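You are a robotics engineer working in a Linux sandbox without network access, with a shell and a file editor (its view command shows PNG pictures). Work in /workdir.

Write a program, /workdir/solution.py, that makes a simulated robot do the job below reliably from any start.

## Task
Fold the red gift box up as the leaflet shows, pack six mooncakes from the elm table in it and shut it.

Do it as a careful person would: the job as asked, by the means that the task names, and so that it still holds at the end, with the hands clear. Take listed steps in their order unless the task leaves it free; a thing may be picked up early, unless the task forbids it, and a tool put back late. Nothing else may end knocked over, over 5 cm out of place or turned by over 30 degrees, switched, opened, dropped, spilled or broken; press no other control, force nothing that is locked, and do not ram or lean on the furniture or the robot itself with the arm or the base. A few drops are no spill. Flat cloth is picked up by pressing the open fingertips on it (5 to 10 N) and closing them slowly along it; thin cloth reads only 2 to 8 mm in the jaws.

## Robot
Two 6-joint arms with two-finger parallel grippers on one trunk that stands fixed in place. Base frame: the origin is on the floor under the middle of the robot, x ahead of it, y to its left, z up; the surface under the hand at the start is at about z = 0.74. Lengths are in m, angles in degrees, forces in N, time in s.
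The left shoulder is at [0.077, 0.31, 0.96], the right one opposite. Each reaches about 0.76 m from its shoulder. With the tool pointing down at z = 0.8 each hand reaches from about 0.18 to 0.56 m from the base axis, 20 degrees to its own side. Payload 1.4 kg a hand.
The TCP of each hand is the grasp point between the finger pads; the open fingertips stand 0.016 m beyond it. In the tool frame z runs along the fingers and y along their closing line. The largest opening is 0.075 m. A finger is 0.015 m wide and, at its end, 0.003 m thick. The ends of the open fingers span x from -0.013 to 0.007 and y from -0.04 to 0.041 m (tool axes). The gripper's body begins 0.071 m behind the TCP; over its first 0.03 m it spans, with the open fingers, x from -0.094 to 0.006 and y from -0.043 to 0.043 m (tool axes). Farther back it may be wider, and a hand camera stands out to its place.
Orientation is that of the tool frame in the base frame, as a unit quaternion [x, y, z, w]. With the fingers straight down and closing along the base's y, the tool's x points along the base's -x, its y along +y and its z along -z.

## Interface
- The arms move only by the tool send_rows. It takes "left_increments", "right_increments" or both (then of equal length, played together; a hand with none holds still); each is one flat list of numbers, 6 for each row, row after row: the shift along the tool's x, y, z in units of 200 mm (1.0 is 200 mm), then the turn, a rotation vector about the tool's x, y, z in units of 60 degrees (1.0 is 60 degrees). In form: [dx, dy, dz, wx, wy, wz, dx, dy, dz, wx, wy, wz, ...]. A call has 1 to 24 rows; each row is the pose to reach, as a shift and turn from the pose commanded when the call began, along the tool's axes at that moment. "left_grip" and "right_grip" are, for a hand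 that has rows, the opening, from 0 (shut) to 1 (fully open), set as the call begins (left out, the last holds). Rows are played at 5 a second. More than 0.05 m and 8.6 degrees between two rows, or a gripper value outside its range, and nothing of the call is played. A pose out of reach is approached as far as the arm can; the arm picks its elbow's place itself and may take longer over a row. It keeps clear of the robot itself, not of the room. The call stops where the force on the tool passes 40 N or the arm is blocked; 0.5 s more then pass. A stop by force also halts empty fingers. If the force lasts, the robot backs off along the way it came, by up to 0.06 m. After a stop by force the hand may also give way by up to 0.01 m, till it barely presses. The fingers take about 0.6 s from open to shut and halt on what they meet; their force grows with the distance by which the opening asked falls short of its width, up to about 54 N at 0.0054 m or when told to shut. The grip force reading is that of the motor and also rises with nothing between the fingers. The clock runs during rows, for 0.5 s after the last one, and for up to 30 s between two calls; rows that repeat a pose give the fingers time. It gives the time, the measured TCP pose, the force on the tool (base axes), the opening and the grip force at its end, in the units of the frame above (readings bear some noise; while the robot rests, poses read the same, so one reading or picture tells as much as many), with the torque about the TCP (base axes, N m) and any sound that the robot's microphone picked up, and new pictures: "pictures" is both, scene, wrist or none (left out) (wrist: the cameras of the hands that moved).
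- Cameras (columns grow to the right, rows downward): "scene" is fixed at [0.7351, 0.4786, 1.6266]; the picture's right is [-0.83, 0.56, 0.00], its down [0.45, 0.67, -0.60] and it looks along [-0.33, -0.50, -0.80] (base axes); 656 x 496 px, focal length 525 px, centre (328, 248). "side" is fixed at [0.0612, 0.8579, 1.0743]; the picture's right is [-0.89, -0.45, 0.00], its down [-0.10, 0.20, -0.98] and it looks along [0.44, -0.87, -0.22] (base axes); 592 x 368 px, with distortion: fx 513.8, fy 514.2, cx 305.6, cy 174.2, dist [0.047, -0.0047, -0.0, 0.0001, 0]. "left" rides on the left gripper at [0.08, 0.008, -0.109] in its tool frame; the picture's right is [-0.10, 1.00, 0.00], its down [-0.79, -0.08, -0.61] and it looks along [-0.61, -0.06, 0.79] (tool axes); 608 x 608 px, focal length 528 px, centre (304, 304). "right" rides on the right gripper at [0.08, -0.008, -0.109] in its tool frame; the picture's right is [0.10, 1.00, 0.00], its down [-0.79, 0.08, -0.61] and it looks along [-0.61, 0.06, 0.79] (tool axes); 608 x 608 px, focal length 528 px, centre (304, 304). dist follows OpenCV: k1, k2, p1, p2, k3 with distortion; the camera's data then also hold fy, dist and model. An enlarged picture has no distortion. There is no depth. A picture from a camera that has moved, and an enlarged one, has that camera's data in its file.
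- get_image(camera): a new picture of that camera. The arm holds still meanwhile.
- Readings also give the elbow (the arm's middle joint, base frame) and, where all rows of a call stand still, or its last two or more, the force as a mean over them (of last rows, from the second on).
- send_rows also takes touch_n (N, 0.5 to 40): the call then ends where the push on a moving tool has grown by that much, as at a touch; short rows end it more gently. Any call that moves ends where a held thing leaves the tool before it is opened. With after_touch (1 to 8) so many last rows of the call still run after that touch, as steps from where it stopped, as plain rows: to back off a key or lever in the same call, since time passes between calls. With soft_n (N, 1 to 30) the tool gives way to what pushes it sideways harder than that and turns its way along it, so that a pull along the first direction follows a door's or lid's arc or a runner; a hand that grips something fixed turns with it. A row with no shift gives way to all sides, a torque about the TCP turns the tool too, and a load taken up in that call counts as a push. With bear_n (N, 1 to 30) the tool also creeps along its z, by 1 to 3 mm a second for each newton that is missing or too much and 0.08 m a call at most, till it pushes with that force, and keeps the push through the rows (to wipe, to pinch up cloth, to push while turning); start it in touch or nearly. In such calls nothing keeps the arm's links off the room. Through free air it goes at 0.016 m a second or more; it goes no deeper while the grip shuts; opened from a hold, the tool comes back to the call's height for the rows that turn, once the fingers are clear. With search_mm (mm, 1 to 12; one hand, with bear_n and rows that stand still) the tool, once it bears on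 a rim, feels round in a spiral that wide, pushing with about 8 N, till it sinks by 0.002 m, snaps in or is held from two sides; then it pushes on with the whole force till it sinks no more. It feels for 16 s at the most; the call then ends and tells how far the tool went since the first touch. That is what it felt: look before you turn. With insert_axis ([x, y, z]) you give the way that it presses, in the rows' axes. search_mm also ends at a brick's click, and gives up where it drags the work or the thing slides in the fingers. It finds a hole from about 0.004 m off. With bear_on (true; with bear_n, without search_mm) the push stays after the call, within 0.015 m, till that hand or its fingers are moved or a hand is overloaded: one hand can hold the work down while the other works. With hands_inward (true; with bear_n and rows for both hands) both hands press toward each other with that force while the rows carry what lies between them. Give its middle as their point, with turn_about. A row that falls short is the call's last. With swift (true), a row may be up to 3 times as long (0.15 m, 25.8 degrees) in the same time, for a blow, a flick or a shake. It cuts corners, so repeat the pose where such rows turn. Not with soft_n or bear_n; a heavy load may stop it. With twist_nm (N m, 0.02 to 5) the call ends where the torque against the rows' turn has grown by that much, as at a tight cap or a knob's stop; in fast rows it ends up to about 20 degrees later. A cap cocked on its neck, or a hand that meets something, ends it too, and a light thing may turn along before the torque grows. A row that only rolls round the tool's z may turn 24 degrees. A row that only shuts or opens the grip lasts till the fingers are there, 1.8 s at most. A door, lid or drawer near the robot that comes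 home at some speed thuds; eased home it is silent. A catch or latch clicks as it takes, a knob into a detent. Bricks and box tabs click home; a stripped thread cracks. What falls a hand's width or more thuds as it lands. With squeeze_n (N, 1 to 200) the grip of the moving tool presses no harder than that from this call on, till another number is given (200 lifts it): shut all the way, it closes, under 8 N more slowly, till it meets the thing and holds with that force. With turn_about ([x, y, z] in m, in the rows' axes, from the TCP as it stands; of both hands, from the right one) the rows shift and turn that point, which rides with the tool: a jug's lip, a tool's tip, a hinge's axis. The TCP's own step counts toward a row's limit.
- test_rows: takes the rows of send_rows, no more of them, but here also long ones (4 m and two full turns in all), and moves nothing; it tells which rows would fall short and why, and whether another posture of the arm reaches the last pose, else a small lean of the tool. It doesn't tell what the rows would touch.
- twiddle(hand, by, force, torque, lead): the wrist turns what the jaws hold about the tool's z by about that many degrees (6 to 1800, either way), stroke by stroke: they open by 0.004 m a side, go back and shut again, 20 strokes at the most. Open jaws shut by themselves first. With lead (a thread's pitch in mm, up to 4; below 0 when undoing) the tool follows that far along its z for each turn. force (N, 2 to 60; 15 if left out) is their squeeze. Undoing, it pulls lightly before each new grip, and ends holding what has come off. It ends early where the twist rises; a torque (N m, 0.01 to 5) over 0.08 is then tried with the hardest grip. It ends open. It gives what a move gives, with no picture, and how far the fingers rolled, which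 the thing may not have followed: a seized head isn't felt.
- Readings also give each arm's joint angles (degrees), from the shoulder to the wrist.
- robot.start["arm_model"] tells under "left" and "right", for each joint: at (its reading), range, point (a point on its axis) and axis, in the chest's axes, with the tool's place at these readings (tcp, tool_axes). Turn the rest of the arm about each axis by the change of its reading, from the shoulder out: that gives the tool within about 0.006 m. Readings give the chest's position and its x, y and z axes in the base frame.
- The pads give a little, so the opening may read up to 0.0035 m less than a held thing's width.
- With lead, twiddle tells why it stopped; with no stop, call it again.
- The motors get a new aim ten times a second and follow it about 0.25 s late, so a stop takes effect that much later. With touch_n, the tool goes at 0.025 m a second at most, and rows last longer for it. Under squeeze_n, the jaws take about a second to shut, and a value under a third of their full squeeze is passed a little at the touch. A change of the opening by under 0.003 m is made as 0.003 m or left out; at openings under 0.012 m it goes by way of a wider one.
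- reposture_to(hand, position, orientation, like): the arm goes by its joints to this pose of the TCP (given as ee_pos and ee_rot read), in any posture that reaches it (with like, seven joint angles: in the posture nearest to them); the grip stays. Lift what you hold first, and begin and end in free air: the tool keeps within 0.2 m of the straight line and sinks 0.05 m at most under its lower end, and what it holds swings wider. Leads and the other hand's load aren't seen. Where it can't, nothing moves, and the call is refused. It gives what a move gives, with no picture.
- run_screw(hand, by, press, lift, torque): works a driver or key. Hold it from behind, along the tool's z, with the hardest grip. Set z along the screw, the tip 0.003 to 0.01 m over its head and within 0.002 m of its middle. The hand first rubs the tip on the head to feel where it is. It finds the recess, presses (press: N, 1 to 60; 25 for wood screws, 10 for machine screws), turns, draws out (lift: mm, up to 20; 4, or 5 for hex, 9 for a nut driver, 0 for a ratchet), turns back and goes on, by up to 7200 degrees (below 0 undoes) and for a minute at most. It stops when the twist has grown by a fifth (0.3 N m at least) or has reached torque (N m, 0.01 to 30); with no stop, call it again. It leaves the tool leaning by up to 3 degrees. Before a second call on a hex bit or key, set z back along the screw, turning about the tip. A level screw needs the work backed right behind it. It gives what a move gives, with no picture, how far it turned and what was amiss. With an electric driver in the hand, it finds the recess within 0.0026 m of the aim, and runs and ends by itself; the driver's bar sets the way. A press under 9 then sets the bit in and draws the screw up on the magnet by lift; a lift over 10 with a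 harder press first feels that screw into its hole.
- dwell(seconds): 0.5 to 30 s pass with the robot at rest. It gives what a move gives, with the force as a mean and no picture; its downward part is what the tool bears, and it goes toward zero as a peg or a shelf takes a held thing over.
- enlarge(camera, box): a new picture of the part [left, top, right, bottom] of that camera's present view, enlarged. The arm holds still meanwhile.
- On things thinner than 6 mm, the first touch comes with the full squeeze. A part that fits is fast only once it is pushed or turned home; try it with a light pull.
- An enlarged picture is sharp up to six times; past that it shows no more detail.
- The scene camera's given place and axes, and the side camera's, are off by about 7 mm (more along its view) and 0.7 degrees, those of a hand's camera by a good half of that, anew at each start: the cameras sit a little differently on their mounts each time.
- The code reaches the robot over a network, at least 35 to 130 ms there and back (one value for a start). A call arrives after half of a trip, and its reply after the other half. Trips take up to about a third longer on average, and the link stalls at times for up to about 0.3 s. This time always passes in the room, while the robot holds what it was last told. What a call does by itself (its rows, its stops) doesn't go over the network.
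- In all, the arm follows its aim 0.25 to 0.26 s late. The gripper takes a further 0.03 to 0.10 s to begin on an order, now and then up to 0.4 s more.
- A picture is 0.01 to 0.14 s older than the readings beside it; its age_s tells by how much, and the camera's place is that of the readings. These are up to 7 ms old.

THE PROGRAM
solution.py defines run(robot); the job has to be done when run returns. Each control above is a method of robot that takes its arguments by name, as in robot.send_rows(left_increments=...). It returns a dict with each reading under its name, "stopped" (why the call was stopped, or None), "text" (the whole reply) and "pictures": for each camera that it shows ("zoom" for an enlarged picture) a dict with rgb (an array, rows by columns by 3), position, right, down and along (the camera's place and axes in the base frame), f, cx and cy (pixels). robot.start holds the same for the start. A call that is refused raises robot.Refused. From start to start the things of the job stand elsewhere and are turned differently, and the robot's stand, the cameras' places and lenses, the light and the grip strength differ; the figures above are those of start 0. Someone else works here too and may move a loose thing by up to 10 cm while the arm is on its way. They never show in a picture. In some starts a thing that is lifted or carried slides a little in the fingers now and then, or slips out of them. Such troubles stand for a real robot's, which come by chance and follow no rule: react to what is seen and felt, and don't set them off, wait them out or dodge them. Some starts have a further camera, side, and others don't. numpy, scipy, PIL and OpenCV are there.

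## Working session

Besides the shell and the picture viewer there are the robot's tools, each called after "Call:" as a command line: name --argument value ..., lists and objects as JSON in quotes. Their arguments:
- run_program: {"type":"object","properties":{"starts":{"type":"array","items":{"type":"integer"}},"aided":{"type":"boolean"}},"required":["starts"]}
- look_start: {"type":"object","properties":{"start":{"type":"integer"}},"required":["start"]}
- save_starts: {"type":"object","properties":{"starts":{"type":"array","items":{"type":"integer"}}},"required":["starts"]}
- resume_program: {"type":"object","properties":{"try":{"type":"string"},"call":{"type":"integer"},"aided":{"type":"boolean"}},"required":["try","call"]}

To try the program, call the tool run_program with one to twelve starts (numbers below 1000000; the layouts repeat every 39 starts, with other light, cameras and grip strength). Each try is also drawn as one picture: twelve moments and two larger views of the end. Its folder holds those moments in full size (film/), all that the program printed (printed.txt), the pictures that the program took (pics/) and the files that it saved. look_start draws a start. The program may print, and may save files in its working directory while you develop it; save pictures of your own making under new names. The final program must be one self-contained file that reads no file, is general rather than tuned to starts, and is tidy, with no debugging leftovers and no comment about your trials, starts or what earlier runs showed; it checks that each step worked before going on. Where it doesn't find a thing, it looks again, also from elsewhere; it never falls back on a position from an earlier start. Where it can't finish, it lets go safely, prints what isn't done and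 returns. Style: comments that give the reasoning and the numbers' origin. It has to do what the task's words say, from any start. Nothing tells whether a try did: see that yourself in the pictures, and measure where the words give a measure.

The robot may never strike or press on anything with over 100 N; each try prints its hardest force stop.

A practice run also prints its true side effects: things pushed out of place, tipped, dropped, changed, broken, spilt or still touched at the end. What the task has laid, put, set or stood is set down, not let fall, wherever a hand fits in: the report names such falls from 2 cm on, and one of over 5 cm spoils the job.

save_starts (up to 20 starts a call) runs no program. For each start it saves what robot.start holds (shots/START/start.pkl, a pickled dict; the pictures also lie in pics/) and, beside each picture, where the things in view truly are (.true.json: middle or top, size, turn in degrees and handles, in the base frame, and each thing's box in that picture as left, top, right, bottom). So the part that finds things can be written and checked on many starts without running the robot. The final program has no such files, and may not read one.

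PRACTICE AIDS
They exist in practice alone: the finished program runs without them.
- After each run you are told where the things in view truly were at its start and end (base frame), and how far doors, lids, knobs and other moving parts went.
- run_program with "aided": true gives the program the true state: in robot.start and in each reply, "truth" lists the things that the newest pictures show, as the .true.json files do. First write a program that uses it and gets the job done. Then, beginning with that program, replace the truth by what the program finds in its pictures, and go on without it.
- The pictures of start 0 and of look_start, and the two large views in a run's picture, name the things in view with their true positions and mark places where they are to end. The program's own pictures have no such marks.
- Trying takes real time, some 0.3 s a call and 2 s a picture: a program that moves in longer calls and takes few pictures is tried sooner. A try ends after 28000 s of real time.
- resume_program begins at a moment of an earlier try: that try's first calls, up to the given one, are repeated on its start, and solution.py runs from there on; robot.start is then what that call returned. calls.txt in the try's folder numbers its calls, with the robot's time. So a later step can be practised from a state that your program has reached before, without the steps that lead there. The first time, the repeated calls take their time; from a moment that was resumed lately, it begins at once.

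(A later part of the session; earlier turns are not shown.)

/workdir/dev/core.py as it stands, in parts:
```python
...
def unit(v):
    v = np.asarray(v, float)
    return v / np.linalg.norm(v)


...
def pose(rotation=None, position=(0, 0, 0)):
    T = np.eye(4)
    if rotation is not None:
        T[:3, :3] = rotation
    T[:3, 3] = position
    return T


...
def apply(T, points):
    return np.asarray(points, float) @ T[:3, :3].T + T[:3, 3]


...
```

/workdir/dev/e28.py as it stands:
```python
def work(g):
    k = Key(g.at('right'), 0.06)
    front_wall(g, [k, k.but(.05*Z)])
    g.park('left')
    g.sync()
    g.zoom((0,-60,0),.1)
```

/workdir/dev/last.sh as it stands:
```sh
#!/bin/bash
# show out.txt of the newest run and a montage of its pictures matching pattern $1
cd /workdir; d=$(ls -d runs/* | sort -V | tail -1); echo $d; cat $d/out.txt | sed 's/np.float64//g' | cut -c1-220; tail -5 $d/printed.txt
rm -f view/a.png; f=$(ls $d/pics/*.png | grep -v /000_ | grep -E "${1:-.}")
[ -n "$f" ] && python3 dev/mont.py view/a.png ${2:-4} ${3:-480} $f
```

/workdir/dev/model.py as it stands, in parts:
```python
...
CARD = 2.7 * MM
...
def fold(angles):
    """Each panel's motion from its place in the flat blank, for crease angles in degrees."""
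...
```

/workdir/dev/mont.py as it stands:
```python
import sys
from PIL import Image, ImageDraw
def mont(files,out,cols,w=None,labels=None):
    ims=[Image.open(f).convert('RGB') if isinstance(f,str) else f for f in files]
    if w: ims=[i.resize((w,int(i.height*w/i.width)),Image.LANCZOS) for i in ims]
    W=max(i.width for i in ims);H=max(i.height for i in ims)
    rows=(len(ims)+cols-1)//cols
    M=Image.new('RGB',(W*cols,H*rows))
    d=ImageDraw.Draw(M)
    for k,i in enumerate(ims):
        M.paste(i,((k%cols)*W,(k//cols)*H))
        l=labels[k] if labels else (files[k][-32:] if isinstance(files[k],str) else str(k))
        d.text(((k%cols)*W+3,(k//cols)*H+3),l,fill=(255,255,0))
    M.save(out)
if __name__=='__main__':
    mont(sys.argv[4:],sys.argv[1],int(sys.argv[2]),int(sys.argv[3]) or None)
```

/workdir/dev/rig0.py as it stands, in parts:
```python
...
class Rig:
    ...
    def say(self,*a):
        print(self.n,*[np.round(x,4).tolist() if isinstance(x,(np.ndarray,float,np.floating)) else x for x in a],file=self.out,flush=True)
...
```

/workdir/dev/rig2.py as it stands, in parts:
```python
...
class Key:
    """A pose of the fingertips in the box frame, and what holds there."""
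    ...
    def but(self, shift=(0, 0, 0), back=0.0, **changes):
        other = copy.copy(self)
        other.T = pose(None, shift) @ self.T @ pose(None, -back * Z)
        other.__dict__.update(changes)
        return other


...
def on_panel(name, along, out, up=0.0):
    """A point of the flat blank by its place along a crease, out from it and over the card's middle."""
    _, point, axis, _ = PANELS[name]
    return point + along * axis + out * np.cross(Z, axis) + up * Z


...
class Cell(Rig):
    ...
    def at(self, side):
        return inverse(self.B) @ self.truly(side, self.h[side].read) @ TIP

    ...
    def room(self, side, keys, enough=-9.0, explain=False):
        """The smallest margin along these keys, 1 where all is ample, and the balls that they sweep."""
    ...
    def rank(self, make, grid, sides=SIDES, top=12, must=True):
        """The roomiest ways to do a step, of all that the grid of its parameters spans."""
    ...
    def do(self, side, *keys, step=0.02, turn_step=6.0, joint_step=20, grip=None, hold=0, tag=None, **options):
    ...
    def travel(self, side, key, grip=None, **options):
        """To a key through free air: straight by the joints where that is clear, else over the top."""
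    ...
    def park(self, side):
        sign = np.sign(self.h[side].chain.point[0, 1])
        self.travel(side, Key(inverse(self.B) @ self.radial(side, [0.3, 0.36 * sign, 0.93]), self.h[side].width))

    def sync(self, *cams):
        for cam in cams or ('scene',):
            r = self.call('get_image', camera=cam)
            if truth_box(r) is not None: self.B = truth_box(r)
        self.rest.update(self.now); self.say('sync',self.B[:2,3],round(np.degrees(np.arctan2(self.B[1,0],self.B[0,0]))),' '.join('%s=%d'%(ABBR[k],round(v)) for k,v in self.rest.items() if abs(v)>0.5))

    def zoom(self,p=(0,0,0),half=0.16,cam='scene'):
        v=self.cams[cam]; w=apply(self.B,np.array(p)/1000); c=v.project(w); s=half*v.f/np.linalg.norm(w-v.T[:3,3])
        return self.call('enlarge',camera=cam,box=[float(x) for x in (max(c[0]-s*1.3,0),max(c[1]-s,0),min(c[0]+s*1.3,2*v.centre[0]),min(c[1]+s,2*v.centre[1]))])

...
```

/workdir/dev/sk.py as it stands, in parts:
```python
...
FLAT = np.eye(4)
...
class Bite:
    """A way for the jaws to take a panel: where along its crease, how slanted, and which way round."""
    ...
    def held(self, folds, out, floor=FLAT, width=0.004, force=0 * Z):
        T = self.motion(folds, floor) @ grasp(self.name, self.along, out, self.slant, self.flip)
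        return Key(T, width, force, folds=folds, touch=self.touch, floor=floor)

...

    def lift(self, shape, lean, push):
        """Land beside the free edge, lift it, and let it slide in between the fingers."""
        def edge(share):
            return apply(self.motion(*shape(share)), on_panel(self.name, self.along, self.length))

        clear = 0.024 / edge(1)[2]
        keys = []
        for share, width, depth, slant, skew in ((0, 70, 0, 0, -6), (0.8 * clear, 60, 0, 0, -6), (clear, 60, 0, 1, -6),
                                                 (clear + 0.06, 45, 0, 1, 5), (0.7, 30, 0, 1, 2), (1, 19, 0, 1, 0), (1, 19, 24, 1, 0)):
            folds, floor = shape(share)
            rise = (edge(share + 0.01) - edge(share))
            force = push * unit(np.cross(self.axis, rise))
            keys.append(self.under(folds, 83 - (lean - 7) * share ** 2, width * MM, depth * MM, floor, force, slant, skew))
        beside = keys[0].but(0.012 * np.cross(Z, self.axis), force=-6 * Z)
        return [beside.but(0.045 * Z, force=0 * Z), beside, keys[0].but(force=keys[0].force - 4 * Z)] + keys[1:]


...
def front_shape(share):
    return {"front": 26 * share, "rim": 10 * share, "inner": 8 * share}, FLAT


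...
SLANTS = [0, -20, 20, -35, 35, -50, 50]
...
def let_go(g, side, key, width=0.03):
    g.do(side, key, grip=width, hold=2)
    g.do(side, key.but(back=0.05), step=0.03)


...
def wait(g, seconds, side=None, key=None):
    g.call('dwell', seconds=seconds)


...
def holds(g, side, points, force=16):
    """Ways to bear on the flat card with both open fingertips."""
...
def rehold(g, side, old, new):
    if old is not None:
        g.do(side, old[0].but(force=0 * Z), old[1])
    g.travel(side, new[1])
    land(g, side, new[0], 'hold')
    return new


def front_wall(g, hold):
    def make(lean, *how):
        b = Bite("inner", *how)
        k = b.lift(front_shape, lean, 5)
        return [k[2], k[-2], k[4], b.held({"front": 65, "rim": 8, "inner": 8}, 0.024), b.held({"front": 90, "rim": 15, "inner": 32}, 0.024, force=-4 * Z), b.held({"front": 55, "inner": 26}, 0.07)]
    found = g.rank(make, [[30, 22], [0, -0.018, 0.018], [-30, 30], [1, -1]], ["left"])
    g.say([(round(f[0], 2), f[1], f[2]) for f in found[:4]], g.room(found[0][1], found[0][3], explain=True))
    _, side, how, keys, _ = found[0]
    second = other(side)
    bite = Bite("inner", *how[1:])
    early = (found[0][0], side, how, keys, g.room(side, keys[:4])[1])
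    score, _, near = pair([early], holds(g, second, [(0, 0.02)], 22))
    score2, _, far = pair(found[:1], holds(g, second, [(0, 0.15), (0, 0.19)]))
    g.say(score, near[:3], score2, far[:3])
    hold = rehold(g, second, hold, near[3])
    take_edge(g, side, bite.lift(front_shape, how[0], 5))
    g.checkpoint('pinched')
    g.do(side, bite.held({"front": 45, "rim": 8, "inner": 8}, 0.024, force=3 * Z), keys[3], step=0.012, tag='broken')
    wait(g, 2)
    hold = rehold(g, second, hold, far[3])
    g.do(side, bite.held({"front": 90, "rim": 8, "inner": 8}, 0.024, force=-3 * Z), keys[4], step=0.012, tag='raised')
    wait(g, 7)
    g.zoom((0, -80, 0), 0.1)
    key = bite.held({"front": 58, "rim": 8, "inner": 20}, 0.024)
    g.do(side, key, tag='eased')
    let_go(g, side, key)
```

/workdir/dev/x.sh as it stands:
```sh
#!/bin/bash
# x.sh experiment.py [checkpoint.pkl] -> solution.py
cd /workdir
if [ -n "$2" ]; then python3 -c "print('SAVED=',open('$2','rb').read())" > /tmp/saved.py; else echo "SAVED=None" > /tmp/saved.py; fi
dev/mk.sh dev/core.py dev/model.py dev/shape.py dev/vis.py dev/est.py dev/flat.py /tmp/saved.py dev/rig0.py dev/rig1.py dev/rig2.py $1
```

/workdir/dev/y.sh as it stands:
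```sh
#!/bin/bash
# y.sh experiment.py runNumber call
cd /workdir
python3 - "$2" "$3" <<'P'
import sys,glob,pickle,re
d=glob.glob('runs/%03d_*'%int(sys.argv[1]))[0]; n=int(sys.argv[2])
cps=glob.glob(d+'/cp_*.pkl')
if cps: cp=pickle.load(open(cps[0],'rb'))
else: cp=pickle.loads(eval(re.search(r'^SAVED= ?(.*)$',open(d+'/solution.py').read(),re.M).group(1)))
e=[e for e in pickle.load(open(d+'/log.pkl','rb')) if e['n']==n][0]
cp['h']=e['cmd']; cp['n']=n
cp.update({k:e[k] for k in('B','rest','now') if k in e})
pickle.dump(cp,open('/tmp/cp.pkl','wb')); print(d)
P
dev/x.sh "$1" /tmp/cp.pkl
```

Call:
resume_program --try "053_start32" --call 79 --aided true

```text
start 32: the program ran to its end; ended at 288 s after 28 calls; force stops 0; side effects: cake box lid is still touched; picture: runs/055_start32/film.png
truly, at the start (base frame, m): red gift box middle [0.422, 0.037, 0.741], turned -179.0 degrees; mooncake middle [0.487, -0.297, 0.753], turned -10.0 degrees; red gift box inside top [0.422, 0.035, 0.743], turned -179.0 degrees; mooncake middle [0.638, -0.2, 0.753], turned 44.0 degrees; mooncake middle [0.501, 0.286, 0.753], turned -73.0 degrees; mooncake middle [0.642, 0.145, 0.753], turned 20.0 degrees; mooncake middle [0.407, -0.313, 0.753], turned -39.0 degrees; mooncake middle [0.353, 0.274, 0.753], turned -104.0 degrees; red gift box right lid wing middle [0.317, -0.152, 0.741], turned to 0.0 degrees (shut 90.0, open 0.0); red gift box right back ear middle [0.306, -0.059, 0.741], turned to 0.0 degrees (shut 90.0, open 0.0); red gift box lid middle [0.425, -0.147, 0.741], turned to 0.0 degrees (shut 90.0, open 0.0); red gift box back wall middle [0.423, -0.058, 0.741], turned to -0.0 degrees (shut 90.0, open 0.0); red gift box right side middle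 [0.305, 0.035, 0.741], turned to 0.0 degrees (shut 90.0, open 0.0); red gift box lid flap middle [0.426, -0.233, 0.741], turned to 0.0 degrees (shut 90.0, open 0.0); green lead middle [0.393, 0.445, 0.742]; wide green plug middle [0.372, 0.559, 0.744], turned -107.0 degrees
truly, at the end (base frame, m): red gift box middle [0.441, 0.014, 0.742], turned -178.0 degrees; mooncake middle [0.49, -0.303, 0.753], turned -11.0 degrees; red gift box inside top [0.441, 0.012, 0.743], turned -178.0 degrees; mooncake middle [0.638, -0.2, 0.753], turned 44.0 degrees; mooncake middle [0.501, 0.286, 0.753], turned -73.0 degrees; mooncake middle [0.642, 0.145, 0.753], turned 20.0 degrees; mooncake middle [0.407, -0.313, 0.753], turned -39.0 degrees; mooncake middle [0.353, 0.274, 0.753], turned -104.0 degrees; red gift box lid middle [0.446, -0.171, 0.741], turned to 0.0 degrees (shut 90.0, open 0.0); red gift box back wall middle [0.443, -0.081, 0.742], turned to -0.0 degrees (shut 90.0, open 0.0); red gift box lid flap middle [0.449, -0.256, 0.742], turned to 0.1 degrees (shut 90.0, open 0.0); red gift box right lid wing middle [0.339, -0.177, 0.741], turned to 0.0 degrees (shut 90.0, open 0.0); red gift box left lid wing middle [0.553, -0.17, 0.742], turned to 1.4 degrees (shut 90.0, open 0.0); red gift box right back ear middle [0.363, -0.066, 0.767], turned to 74.9 degrees (shut 90.0, open 0.0); red gift box left back ear middle [0.522, -0.06, 0.767], turned to 76.1 degrees (shut 90.0, open 0.0); red gift box right side middle [0.339, 0.011, 0.761], turned to 74.4 degrees (shut 90.0, open 0.0)
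truly, parts that move: red gift box right lid wing turns from 90 (shut) to 0 (open) degrees: 0 at the start, 0 to 0 on the way, 0 at the end; red gift box right back ear turns from 90 (shut) to 0 (open) degrees: 0 at the start, 0 to 75 on the way, 74.9 at the end; red gift box lid turns from 90 (shut) to 0 (open) degrees: 0 at the start, 0 to 0.7 on the way, 0 at the end; red gift box back wall turns from 90 (shut) to 0 (open) degrees: -0 at the start, -0 to 1.7 on the way, -0 at the end; red gift box right side turns from 90 (shut) to 0 (open) degrees: 0 at the start, 0 to 74.4 on the way, 74.4 at the end; red gift box lid flap turns from 90 (shut) to 0 (open) degrees: 0 at the start, 0 to 0.1 on the way, 0.1 at the end; red gift box left front ear turns from 90 (shut) to 0 (open) degrees: 78.1 at the start, 78 to 78.1 on the way, 78 at the end; red gift box front wall turns from 90 (shut) to 0 (open) degrees: 0 at the start, 0 to 33.8 on the way, 16.9 at the end
```

```bash
cd /workdir; dev/last.sh 'zoom|side' 2 500
```

```text
runs/055_start32
79 [((1.13), 'left', [22, 0, 30, -1]), ((1.12), 'left', [30, 0, 30, -1]), ((1.12), 'left', [30, 0.018, 30, -1]), ((1.12), 'left', [22, 0.018, 30, -1])] ((1.27), ('joints', 4))
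79 0.373 (1.2, 'right', [(0, 0.02), 30, 60, 0]) 0.0135 ((0.1414472731838766), 'right', [(0, 0.19), 30, 60, 180])
82 hold r err [3, 2, -2] F [0, 0, -22] w 60 0 box [0, 0] 0 (0, 0) lbe=76 lfe=78 ls=76 rbe=75
84 landed l err [0, -2, -1] F [0, 1, -6] w 70 0 box [0, 0] 0 (0, 0) lbe=76 ls=76 rbe=75 rfe=75
85 touch l err [2, 2, 0] F [0, 5, -4] w 70 2 box [0, 0] 0 (0, 0) lbe=76 lfe=78 rbe=75 rfe=75
86 lift l err [2, 1, -8] F [0, 4, 2] w 61 2 box [0, 0] 0 (0, 0) fw=6 iw=2 lbe=76 lfe=78 rbe=75 rfe=75 wt=3
87 lift l err [1, 3, -4] F [2, 3, 2] w 61 1 box [0, 0] 0 (0, 0) fw=10 iw=5 lbe=76 ls=76 rbe=75 rfe=75 wt=6
88 lift l err [2, 3, -4] F [1, 3, 2] w 45 1 box [0, 0] 0 (0, 0) fw=12 iw=6 lbe=76 ls=76 rbe=75 rfe=75 wt=7
89 lift l err [2, 3, -5] F [2, 3, 2] w 30 1 box [0, 1] 0 (0, 0) fw=15 iw=7 lbe=76 ls=76 rbe=75 rfe=75 wt=9
90 lift l err [8, -2, -10] F [2, 3, 2] w 20 1 box [0, 1] 0 (0, 0) fw=21 iw=8 lbe=76 ls=76 rbe=75 rfe=75 wt=9
91 lift l err [8, -15, -11] F [-1, 6, -2] w 20 4 box [0, 1] 0 (0, 0) fw=11 iw=5 lbe=76 ls=76 rbe=75 rfe=75 wt=6
92 pinch l err [8, -4, 0] F [-4, 5, -7] w 2 60 box [0, 2] 0 (0, 0) iw=53 lbe=76 ls=76 rbe=75 rfe=75 wt=14
92 checkpoint pinched call 92
93 broken l err [7, -18, -7] F [-1, 3, 0] w 2 60 box [0, 2] 0 (0, 0) fw=31 iw=42 lbe=76 ls=76 rbe=75 rfe=75 wt=12
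98 hold r err [-1, -1, -3] F [1, 2, -14] w 60 0 box [-2, 17] 1 (3, 2) bw=2 fw=25 iw=43 rfe=75 wt=11
99 raised l err [7, -14, -12] F [0, 3, 0] w 2 60 box [-3, 17] 1 (0, 0) fw=34 iw=89 lfe=78 rfe=75 wt=15
102 eased l err [7, -4, -7] F [-1, 0, 2] w 2 60 box [-3, 17] 1 (4, 2) bw=1 fw=18 iw=60 lid=1 rfe=75 wt=6
106 sync [0.441, 0.014] -178 rbe=75 rs=74 rfe=75 fw=17 wt=5 iw=52 lfe=78 ls=76 llw=1 lbe=76
107 real 141 cpu 6
107 checkpoint end call 107
```

```bash
cd /workdir; python3 - <<'E'
s=open('/workdir/dev/sk.py').read()
s=s.replace('''    return {"front": 26 * share, "rim": 10 * share, "inner": 8 * share}, FLAT''','''    soft = min(share / 0.45, 1)
    return {"front": 58 * share, "rim": 9 * soft, "inner": 7 * soft}, FLAT''')
s=s.replace("def lift(self, shape, lean, push):","def lift(self, shape, lean, push, load=(0, 0)):")
s=s.replace("clear = 0.024 / edge(1)[2]","clear = 0.024 / edge(0.2)[2] * 0.2")
s=s.replace("force = push * unit(np.cross(self.axis, rise))","force = push * unit(np.cross(self.axis, rise)) + np.interp(share, [0, 0.4, 1], [0, *load]) * unit(rise)")
s=s.replace("(0.7, 30, 0, 1, 2)","(0.6, 30, 0, 1, 2)")
s=s.replace("b.lift(front_shape, lean, 5)","b.lift(front_shape, lean, 4.5, (4, 2.5))").replace("bite.lift(front_shape, how[0], 5)","bite.lift(front_shape, how[0], 4.5, (4, 2.5))").replace("[[30, 22], [0, -0.018","[[12, 20], [0, -0.018")
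s=s.replace('''    g.do(side, bite.held({"front": 45, "rim": 8, "inner": 8}, 0.024, force=3 * Z), keys[3], step=0.012, tag='broken')
    wait(g, 2)
''','''    g.do(side, keys[3], step=0.012, tag='broken')
''')
open('/workdir/dev/sk.py','w').write(s)
E
dev/y.sh "dev/sk.py dev/e28.py" 53 79
```

```text
runs/053_start32
```

Call:
resume_program --try "053_start32" --call 79 --aided true

```text
start 32: the program ran to its end; ended at 284 s after 27 calls; force stops 0; side effects: cake box lid is still touched; picture: runs/056_start32/film.png
truly, at the start (base frame, m): red gift box middle [0.422, 0.037, 0.741], turned -179.0 degrees; mooncake middle [0.487, -0.297, 0.753], turned -10.0 degrees; red gift box inside top [0.422, 0.035, 0.743], turned -179.0 degrees; mooncake middle [0.638, -0.2, 0.753], turned 44.0 degrees; mooncake middle [0.501, 0.286, 0.753], turned -73.0 degrees; mooncake middle [0.642, 0.145, 0.753], turned 20.0 degrees; mooncake middle [0.407, -0.313, 0.753], turned -39.0 degrees; mooncake middle [0.353, 0.274, 0.753], turned -104.0 degrees; red gift box right lid wing middle [0.317, -0.152, 0.741], turned to 0.0 degrees (shut 90.0, open 0.0); red gift box right back ear middle [0.306, -0.059, 0.741], turned to 0.0 degrees (shut 90.0, open 0.0); red gift box lid middle [0.425, -0.147, 0.741], turned to 0.0 degrees (shut 90.0, open 0.0); red gift box back wall middle [0.423, -0.058, 0.741], turned to -0.0 degrees (shut 90.0, open 0.0); red gift box right side middle [0.305, 0.035, 0.741], turned to 0.0 degrees (shut 90.0, open 0.0); red gift box lid flap middle [0.426, -0.233, 0.741], turned to 0.0 degrees (shut 90.0, open 0.0); green lead middle [0.393, 0.445, 0.742]; wide green plug middle [0.372, 0.559, 0.744], turned -107.0 degrees
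truly, at the end (base frame, m): red gift box middle [0.437, 0.031, 0.742], turned -179.0 degrees; mooncake middle [0.49, -0.303, 0.753], turned -10.0 degrees; red gift box inside top [0.437, 0.029, 0.743], turned -179.0 degrees; mooncake middle [0.638, -0.2, 0.753], turned 44.0 degrees; mooncake middle [0.501, 0.286, 0.753], turned -73.0 degrees; mooncake middle [0.642, 0.145, 0.753], turned 20.0 degrees; mooncake middle [0.407, -0.313, 0.753], turned -39.0 degrees; mooncake middle [0.353, 0.274, 0.753], turned -104.0 degrees; red gift box lid middle [0.442, -0.153, 0.741], turned to 0.0 degrees (shut 90.0, open 0.0); red gift box lid flap middle [0.444, -0.238, 0.741], turned to 0.1 degrees (shut 90.0, open 0.0); red gift box back wall middle [0.44, -0.064, 0.741], turned to -0.0 degrees (shut 90.0, open 0.0); red gift box left lid wing middle [0.549, -0.153, 0.742], turned to 1.4 degrees (shut 90.0, open 0.0); red gift box right lid wing middle [0.334, -0.159, 0.742], turned to 0.1 degrees (shut 90.0, open 0.0); red gift box left back ear middle [0.519, -0.043, 0.767], turned to 76.1 degrees (shut 90.0, open 0.0); red gift box right back ear middle [0.358, -0.048, 0.768], turned to 74.9 degrees (shut 90.0, open 0.0); red gift box left side middle [0.539, 0.034, 0.761], turned to 74.1 degrees (shut 90.0, open 0.0)
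truly, parts that move: red gift box right lid wing turns from 90 (shut) to 0 (open) degrees: 0 at the start, 0 to 0.1 on the way, 0.1 at the end; red gift box right back ear turns from 90 (shut) to 0 (open) degrees: 0 at the start, 0 to 75 on the way, 74.9 at the end; red gift box lid turns from 90 (shut) to 0 (open) degrees: 0 at the start, 0 to 0.4 on the way, 0 at the end; red gift box back wall turns from 90 (shut) to 0 (open) degrees: -0 at the start, -0 to 1.3 on the way, -0 at the end; red gift box right side turns from 90 (shut) to 0 (open) degrees: 0 at the start, 0 to 0 on the way, 0 at the end; red gift box lid flap turns from 90 (shut) to 0 (open) degrees: 0 at the start, 0 to 0.1 on the way, 0.1 at the end; red gift box left front ear turns from 90 (shut) to 0 (open) degrees: 78.1 at the start, 78.1 to 107.8 on the way, 78.1 at the end; red gift box front wall turns from 90 (shut) to 0 (open) degrees: 0 at the start, 0 to 94.8 on the way, 54 at the end
```

```bash
cd /workdir; dev/last.sh 'zoom|side' 2 500
```

```text
runs/056_start32
79 [((1.13), 'left', [12, 0, 30, -1]), ((1.13), 'left', [20, 0, 30, -1]), ((1.13), 'left', [12, -0.018, 30, -1]), ((1.13), 'left', [20, -0.018, 30, -1])] ((1.27), ('joints', 4))
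79 0.3924 (1.2, 'right', [(0, 0.02), 30, 60, 0]) 0.0135 ((0.1414472731838766), 'right', [(0, 0.19), 30, 60, 180])
82 hold r err [2, 2, -1] F [0, 0, -22] w 60 0 box [0, 0] 0 (0, 0) lbe=76 lfe=78 ls=76 rbe=75
84 landed l err [1, -1, -1] F [0, 1, -6] w 70 0 box [0, 0] 0 (0, 0) lbe=76 ls=76 rbe=75 rfe=75
85 touch l err [2, 1, 0] F [0, 5, -4] w 70 1 box [0, 0] 0 (0, 0) lbe=76 lfe=78 rbe=75 rfe=75
86 lift l err [1, 2, -6] F [0, 4, 3] w 61 2 box [0, 0] 0 (0, 0) fw=6 iw=2 lbe=76 lfe=78 rbe=75 rfe=75 wt=3
87 lift l err [1, 4, -2] F [1, 3, 3] w 61 2 box [0, 1] 0 (0, 0) fw=10 iw=5 lbe=76 ls=76 rbe=75 rfe=75 wt=6
88 lift l err [1, 3, -1] F [0, 4, 2] w 45 1 box [0, 1] 0 (0, 0) fw=14 iw=7 lbe=76 ls=76 rbe=75 rfe=75 wt=8
89 lift l err [0, 7, 0] F [0, 4, 0] w 30 2 box [0, 1] 0 (0, 0) fw=37 iw=9 lbe=76 ls=76 rbe=75 rfe=75 wt=10
90 lift l err [7, 5, -8] F [1, 2, 1] w 20 1 box [0, 1] 0 (0, 0) fw=58 iw=8 lbe=76 ls=75 rbe=75 rfe=78 wt=10
91 lift l err [8, 4, -5] F [0, 3, -1] w 20 1 box [0, 1] 0 (0, 0) fw=59 iw=7 lbe=76 ls=75 rbe=75 rfe=78 wt=8
92 pinch l err [8, 2, -6] F [0, 1, 1] w 2 60 box [0, 1] 0 (0, 0) fw=65 iw=6 lbe=76 ls=75 rbe=75 rfe=80 wt=7
92 checkpoint pinched call 92
93 broken l err [8, 1, -11] F [2, -2, 6] w 2 60 box [0, 1] 0 (2, 1) bw=1 fw=65 iw=7 lbe=76 ls=75 rbe=75 rfe=80 wt=7
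97 hold r err [-2, -1, -3] F [1, 1, -14] w 60 0 box [0, 1] 0 (2, 1) bw=1 fw=63 iw=8 lfe=80 rfe=80 wt=8
98 raised l err [6, -4, -9] F [-1, 1, -1] w 2 60 box [-2, 1] 0 (1, 0) fw=95 iw=14 lfe=108 rfe=106 wt=26
101 eased l err [8, 2, -7] F [-1, -1, 2] w 2 60 box [1, 0] 0 (2, 1) bw=1 fw=61 iw=5 lfe=79 rfe=78 wt=17
105 sync [0.437, 0.031] -179 rbe=75 rs=74 rfe=75 fw=54 wt=12 iw=1 lfe=78 ls=74 llw=1 lbe=76
106 real 136 cpu 6
106 checkpoint end call 106
```

```bash
cd /workdir
cat >> dev/sk.py <<'E'


def over_the_roof(along, slant, flip):
    """The inner finger pushes the roof over and down; the outer one trails outside the front wall."""
    R = Bite("front", along, slant, flip).held({"front": 90}, 0).T[:3, :3]
    keys = []
    for front, inner, push in ((41, 39, 0), (65, 50, 2), (84, 66, 3), (90, 90, 5), (90, 120, 7), (90, 142, 7)):
        folds = {"front": front, "rim": 10, "inner": inner}
        M = fold(folds)["inner"]
        tip = apply(M, on_panel("inner", along, 0.023 if inner < 100 else 0.028, -CARD / 2))
        tip = tip - 0.003 * Y * (inner < 100) + 0.004 * abs(np.sin(np.radians(slant))) * Z
        keys.append(Key(pose(R, tip - 0.03 * Y), 0.06, push * M[:3, 2], flip * Y * 0.03, folds, ("inner", "rim")))
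    beside = keys[0].but(-0.012 * Y)
    centre = Key(pose(R, [-along, -0.0707, 0.02]), 0.01, folds={"front": 90, "rim": 90, "inner": 90}, touch=("inner", "rim", "front"))
    return [beside.but(0.04 * Z), beside] + keys + [centre]


def roll(g):
    found = g.rank(over_the_roof, [[0], SLANTS[:5], [1, -1]], ["left"])
    g.say([(round(f[0], 2), f[1], f[2]) for f in found[:4]], g.room(found[0][1], found[0][3], explain=True))
    _, side, how, keys, _ = found[0]
    g.travel(side, keys[0])
    g.do(side, keys[1], tag='beside')
    for key in keys[3:-1]:
        g.do(side, key, step=0.006, tag='roof', pictures='wrist')
    centre = keys[-1]
    g.do(side, centre.but(-0.004 * Y, force=-5 * Z), grip=0.028, hold=2, tag='half', pictures='wrist')
    g.do(side, centre.but(force=-3 * Z), grip=0, squeeze_n=30, hold=4, tag='squeezed', pictures='wrist')
    g.do(side, centre.but(force=-20 * Z), step=0.006, hold=4, tag='pushed', pictures='wrist')
    g.do(side, centre, step=0.006, tag='eased')
    g.do(side, centre, grip=0.05, hold=3, tag='open', squeeze_n=200)
    g.do(side, centre.but(back=0.07), tag='up', pictures='wrist')
E
cat > dev/e29.py <<'E'
def work(g):
    side, second = 'left', 'right'
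    bite = Bite('inner', 0, 30, -1)
    k = Key(g.at('right'), 0.06)
    keys = [bite.held({"front": 28, "rim": 10, "inner": 62}, 0.024, force=-4*Z), bite.held({"front": 68, "rim": 8, "inner": 66}, 0.024, force=-2*Z)]
    g.say(g.room(side, keys, explain=True))
    far = holds(g, second, [(0, 0.19)])
    far = [f for f in far if f[2][1:] == [30, 60, 0]] or far
    g.say(far[0][:3])
    rehold(g, second, [k, k.but(.05*Z)], far[0][3])
    g.do(side, keys[0], step=0.012, tag='low')
    g.do(side, keys[1], step=0.012, tag='high')
    wait(g, 6)
    key = bite.held({"front": 43, "rim": 8, "inner": 41}, 0.024)
    g.do(side, key, tag='eased')
    let_go(g, side, key)
    g.sync()
    roll(g)
    g.park('left')
    g.sync()
    g.zoom((0,-60,0),.1)
E
dev/y.sh "dev/sk.py dev/e29.py" 56 92
```

```text
runs/056_start32
```

Call:
resume_program --try "056_start32" --call 92 --aided true

```text
start 32: the program ran to its end; ended at 303 s after 26 calls; force stops 0; side effects: cake box lid is still touched; picture: runs/057_start32/film.png
truly, at the start (base frame, m): red gift box middle [0.422, 0.037, 0.741], turned -179.0 degrees; mooncake middle [0.487, -0.297, 0.753], turned -10.0 degrees; red gift box inside top [0.422, 0.035, 0.743], turned -179.0 degrees; mooncake middle [0.638, -0.2, 0.753], turned 44.0 degrees; mooncake middle [0.501, 0.286, 0.753], turned -73.0 degrees; mooncake middle [0.642, 0.145, 0.753], turned 20.0 degrees; mooncake middle [0.407, -0.313, 0.753], turned -39.0 degrees; mooncake middle [0.353, 0.274, 0.753], turned -104.0 degrees; red gift box right lid wing middle [0.317, -0.152, 0.741], turned to 0.0 degrees (shut 90.0, open 0.0); red gift box right back ear middle [0.306, -0.059, 0.741], turned to 0.0 degrees (shut 90.0, open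 0.0); red gift box lid middle [0.425, -0.147, 0.741], turned to 0.0 degrees (shut 90.0, open 0.0); red gift box back wall middle [0.423, -0.058, 0.741], turned to -0.0 degrees (shut 90.0, open 0.0); red gift box right side middle [0.305, 0.035, 0.741], turned to 0.0 degrees (shut 90.0, open 0.0); red gift box lid flap middle [0.426, -0.233, 0.741], turned to 0.0 degrees (shut 90.0, open 0.0); green lead middle [0.393, 0.445, 0.742]; wide green plug middle [0.372, 0.559, 0.744], turned -107.0 degrees
truly, at the end (base frame, m): red gift box middle [0.438, 0.027, 0.742], turned -179.0 degrees; mooncake middle [0.487, -0.297, 0.753], turned -10.0 degrees; red gift box inside top [0.438, 0.025, 0.743], turned -179.0 degrees; mooncake middle [0.638, -0.2, 0.753], turned 44.0 degrees; mooncake middle [0.501, 0.286, 0.753], turned -73.0 degrees; mooncake middle [0.642, 0.145, 0.753], turned 20.0 degrees; mooncake middle [0.407, -0.313, 0.753], turned -39.0 degrees; mooncake middle [0.353, 0.274, 0.753], turned -104.0 degrees; red gift box lid middle [0.441, -0.157, 0.741], turned to 0.1 degrees (shut 90.0, open 0.0); red gift box lid flap middle [0.443, -0.243, 0.741], turned to 0.1 degrees (shut 90.0, open 0.0); red gift box back wall middle [0.44, -0.068, 0.742], turned to -0.1 degrees (shut 90.0, open 0.0); red gift box left lid wing middle [0.549, -0.158, 0.742], turned to 1.4 degrees (shut 90.0, open 0.0); red gift box right lid wing middle [0.334, -0.162, 0.741], turned to 0.1 degrees (shut 90.0, open 0.0); red gift box left back ear middle [0.519, -0.048, 0.767], turned to 76.1 degrees (shut 90.0, open 0.0); red gift box right back ear middle [0.358, -0.051, 0.768], turned to 74.9 degrees (shut 90.0, open 0.0); red gift box left side middle [0.54, 0.029, 0.761],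 turned to 74.4 degrees (shut 90.0, open 0.0)
truly, parts that move: red gift box right lid wing turns from 90 (shut) to 0 (open) degrees: 0 at the start, 0 to 0.1 on the way, 0.1 at the end; red gift box right back ear turns from 90 (shut) to 0 (open) degrees: 0 at the start, 0 to 75 on the way, 74.9 at the end; red gift box lid turns from 90 (shut) to 0 (open) degrees: 0 at the start, 0 to 2.7 on the way, 0.1 at the end; red gift box back wall turns from 90 (shut) to 0 (open) degrees: -0 at the start, -0.1 to 2.7 on the way, -0.1 at the end; red gift box right side turns from 90 (shut) to 0 (open) degrees: 0 at the start, 0 to 0 on the way, 0 at the end; red gift box lid flap turns from 90 (shut) to 0 (open) degrees: 0 at the start, 0 to 0.1 on the way, 0.1 at the end; red gift box left front ear turns from 90 (shut) to 0 (open) degrees: 78.1 at the start, 78 to 89.7 on the way, 78.6 at the end; red gift box front wall turns from 90 (shut) to 0 (open) degrees: 0 at the start, 0 to 90.1 on the way, 59.4 at the end
```

```bash
cd /workdir; dev/last.sh 'zoom|left' 4 350
```

```text
runs/057_start32
92 ((1.14), ('joints', 1))
92 ((0.9353589730428928), 'right', [(0, 0.19), 30, 60, 0])
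95 hold r err [1, 0, -1] F [0, 0, -16] w 60 0 box [-1, 4] 0 (1, 1) fw=62 iw=7 lfe=80 rfe=79 wt=7
96 low l err [7, 5, -5] F [-1, -2, -2] w 2 60 box [-1, 4] 0 (1, 0) fw=40 iw=42 lfe=78 rfe=75 wt=15
97 high l err [9, -11, -9] F [-1, 2, 1] w 2 60 box [-1, 4] 0 (1, 0) fw=61 iw=68 lfe=80 rfe=79 wt=12
99 eased l err [7, -1, -8] F [0, -1, 2] w 2 60 box [0, 4] 0 (4, 2) bw=1 fw=38 iw=47 lfe=78 lid=1 rfe=75 wt=4
102 sync [0.438, 0.027] -179 rbe=75 rs=74 rfe=75 fw=33 wt=1 iw=38 lfe=78 ls=75 llw=1 lbe=76
102 [(1.2, 'left', [0, 0, -1]), (1.2, 'left', [0, 20, -1]), ((1.14), 'left', [0, 35, -1])] ((2.03), ('joints', 0))
104 beside l err [3, -1, -2] F [0, 0, 1] w 60 0 box [0, 0] 0 (1, 0) fw=31 iw=37 llw=1 wt=1
105 roof l err [0, 6, -3] F [0, 0, 0] w 60 0 box [0, 0] 0 (1, 0) fw=31 iw=37 lfe=78 rfe=75 wt=1
106 roof l err [3, -4, -6] F [0, 1, -1] w 60 0 box [0, 0] 0 (1, 0) fw=34 iw=41 lfe=78 rfe=75 wt=2
107 roof l err [8, -15, -14] F [0, 0, 0] w 60 0 box [0, 0] 0 (1, 0) fw=33 iw=39 lfe=78 rfe=75 wt=2
108 roof l err [12, -35, -17] F [0, 0, 0] w 60 0 box [0, 0] 0 (1, 0) fw=33 iw=38 lfe=78 rfe=75 wt=2
109 roof l err [12, -33, -12] F [0, -1, 1] w 60 0 box [0, 0] 0 (1, 0) fw=22 iw=38 lfe=78 rfe=75 wt=1
110 half l err [10, -24, -6] F [0, 3, -3] w 28 1 box [0, 0] 0 (1, 0) fw=37 iw=49 lfe=78 rfe=75 wt=5
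111 squeezed l err [10, -4, 8] F [-1, 1, -6] w 3 45 box [0, 0] 0 (0, 0) fw=90 iw=6 lfe=89 rfe=89 wt=-2
112 pushed l err [10, -5, 6] F [-1, 1, -23] w 3 30 box [0, 0] 0 (0, 0) fw=90 iw=6 lfe=90 rfe=90 wt=-2
113 eased l err [9, -5, 9] F [-1, 1, -4] w 3 31 box [0, 0] 0 (1, 0) fw=90 iw=6 lfe=90 rfe=90 wt=-2
114 open l err [3, -3, 5] F [-1, 0, -2] w 50 0 box [0, 0] 0 (1, 0) fw=64 iw=23 lfe=80 rfe=79
115 up l err [4, -2, -7] F [-1, 0, 2] w 50 0 box [0, 1] 0 (9, 5) bw=3 fw=59 iw=23 lfe=79 lid=3 rfe=78
117 sync [0.438, 0.027] -179 rbe=75 rs=74 rfe=78 fw=59 iw=23 lfe=79 ls=74 llw=1 lbe=76
118 real 164 cpu 3
118 checkpoint end call 118
```

```bash
cd /workdir; ls; ls dev; wc -l dev/*.py
```

```text
dev
pics
runs
shots
solution.py
start0
view
apex.py
ba.py
core.py
e1.py
e10.py
e11.py
e12.py
e13.py
e14.py
e15.py
e16.py
e17.py
e18.py
e19.py
e2.py
e20.py
e21.py
e22.py
e23.py
e24.py
e25.py
e26.py
e27.py
e28.py
e29.py
e3.py
e4.py
e5.py
e6.py
e7.py
e8.py
e9.py
est.py
fitcol.py
fitcol2.py
fitcol3.py
flat.py
geo.py
kin.py
last.sh
leaf.py
mk.sh
model.py
mont.py
off.py
plot.py
pnp.py
rect.py
rig0.py
rig1.py
rig2.py
shape.py
sk.py
sk_old.py
sk_pinch.py
stiff.py
stiff2.py
t1.py
tab.py
top.py
vis.py
x.sh
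y.sh
    15 dev/apex.py
    27 dev/ba.py
   183 dev/core.py
    21 dev/e1.py
    25 dev/e10.py
    14 dev/e11.py
    26 dev/e12.py
    22 dev/e13.py
    22 dev/e14.py
    24 dev/e15.py
    21 dev/e16.py
    14 dev/e17.py
    29 dev/e18.py
     8 dev/e19.py
    19 dev/e2.py
     7 dev/e20.py
    17 dev/e21.py
     4 dev/e22.py
    17 dev/e23.py
    20 dev/e24.py
    16 dev/e25.py
     6 dev/e26.py
    12 dev/e27.py
     6 dev/e28.py
    21 dev/e29.py
    22 dev/e3.py
    19 dev/e4.py
    16 dev/e5.py
    14 dev/e6.py
    10 dev/e7.py
    14 dev/e8.py
    20 dev/e9.py
   126 dev/est.py
    14 dev/fitcol.py
    54 dev/fitcol2.py
    21 dev/fitcol3.py
    47 dev/flat.py
    23 dev/geo.py
    35 dev/kin.py
    19 dev/leaf.py
    90 dev/model.py
    16 dev/mont.py
    10 dev/off.py
    16 dev/plot.py
    67 dev/pnp.py
    16 dev/rect.py
    81 dev/rig0.py
    95 dev/rig1.py
   222 dev/rig2.py
    77 dev/shape.py
   348 dev/sk.py
   131 dev/sk_old.py
   176 dev/sk_pinch.py
    23 dev/stiff.py
    20 dev/stiff2.py
    20 dev/t1.py
    13 dev/tab.py
    11 dev/top.py
    61 dev/vis.py
  2543 total
```

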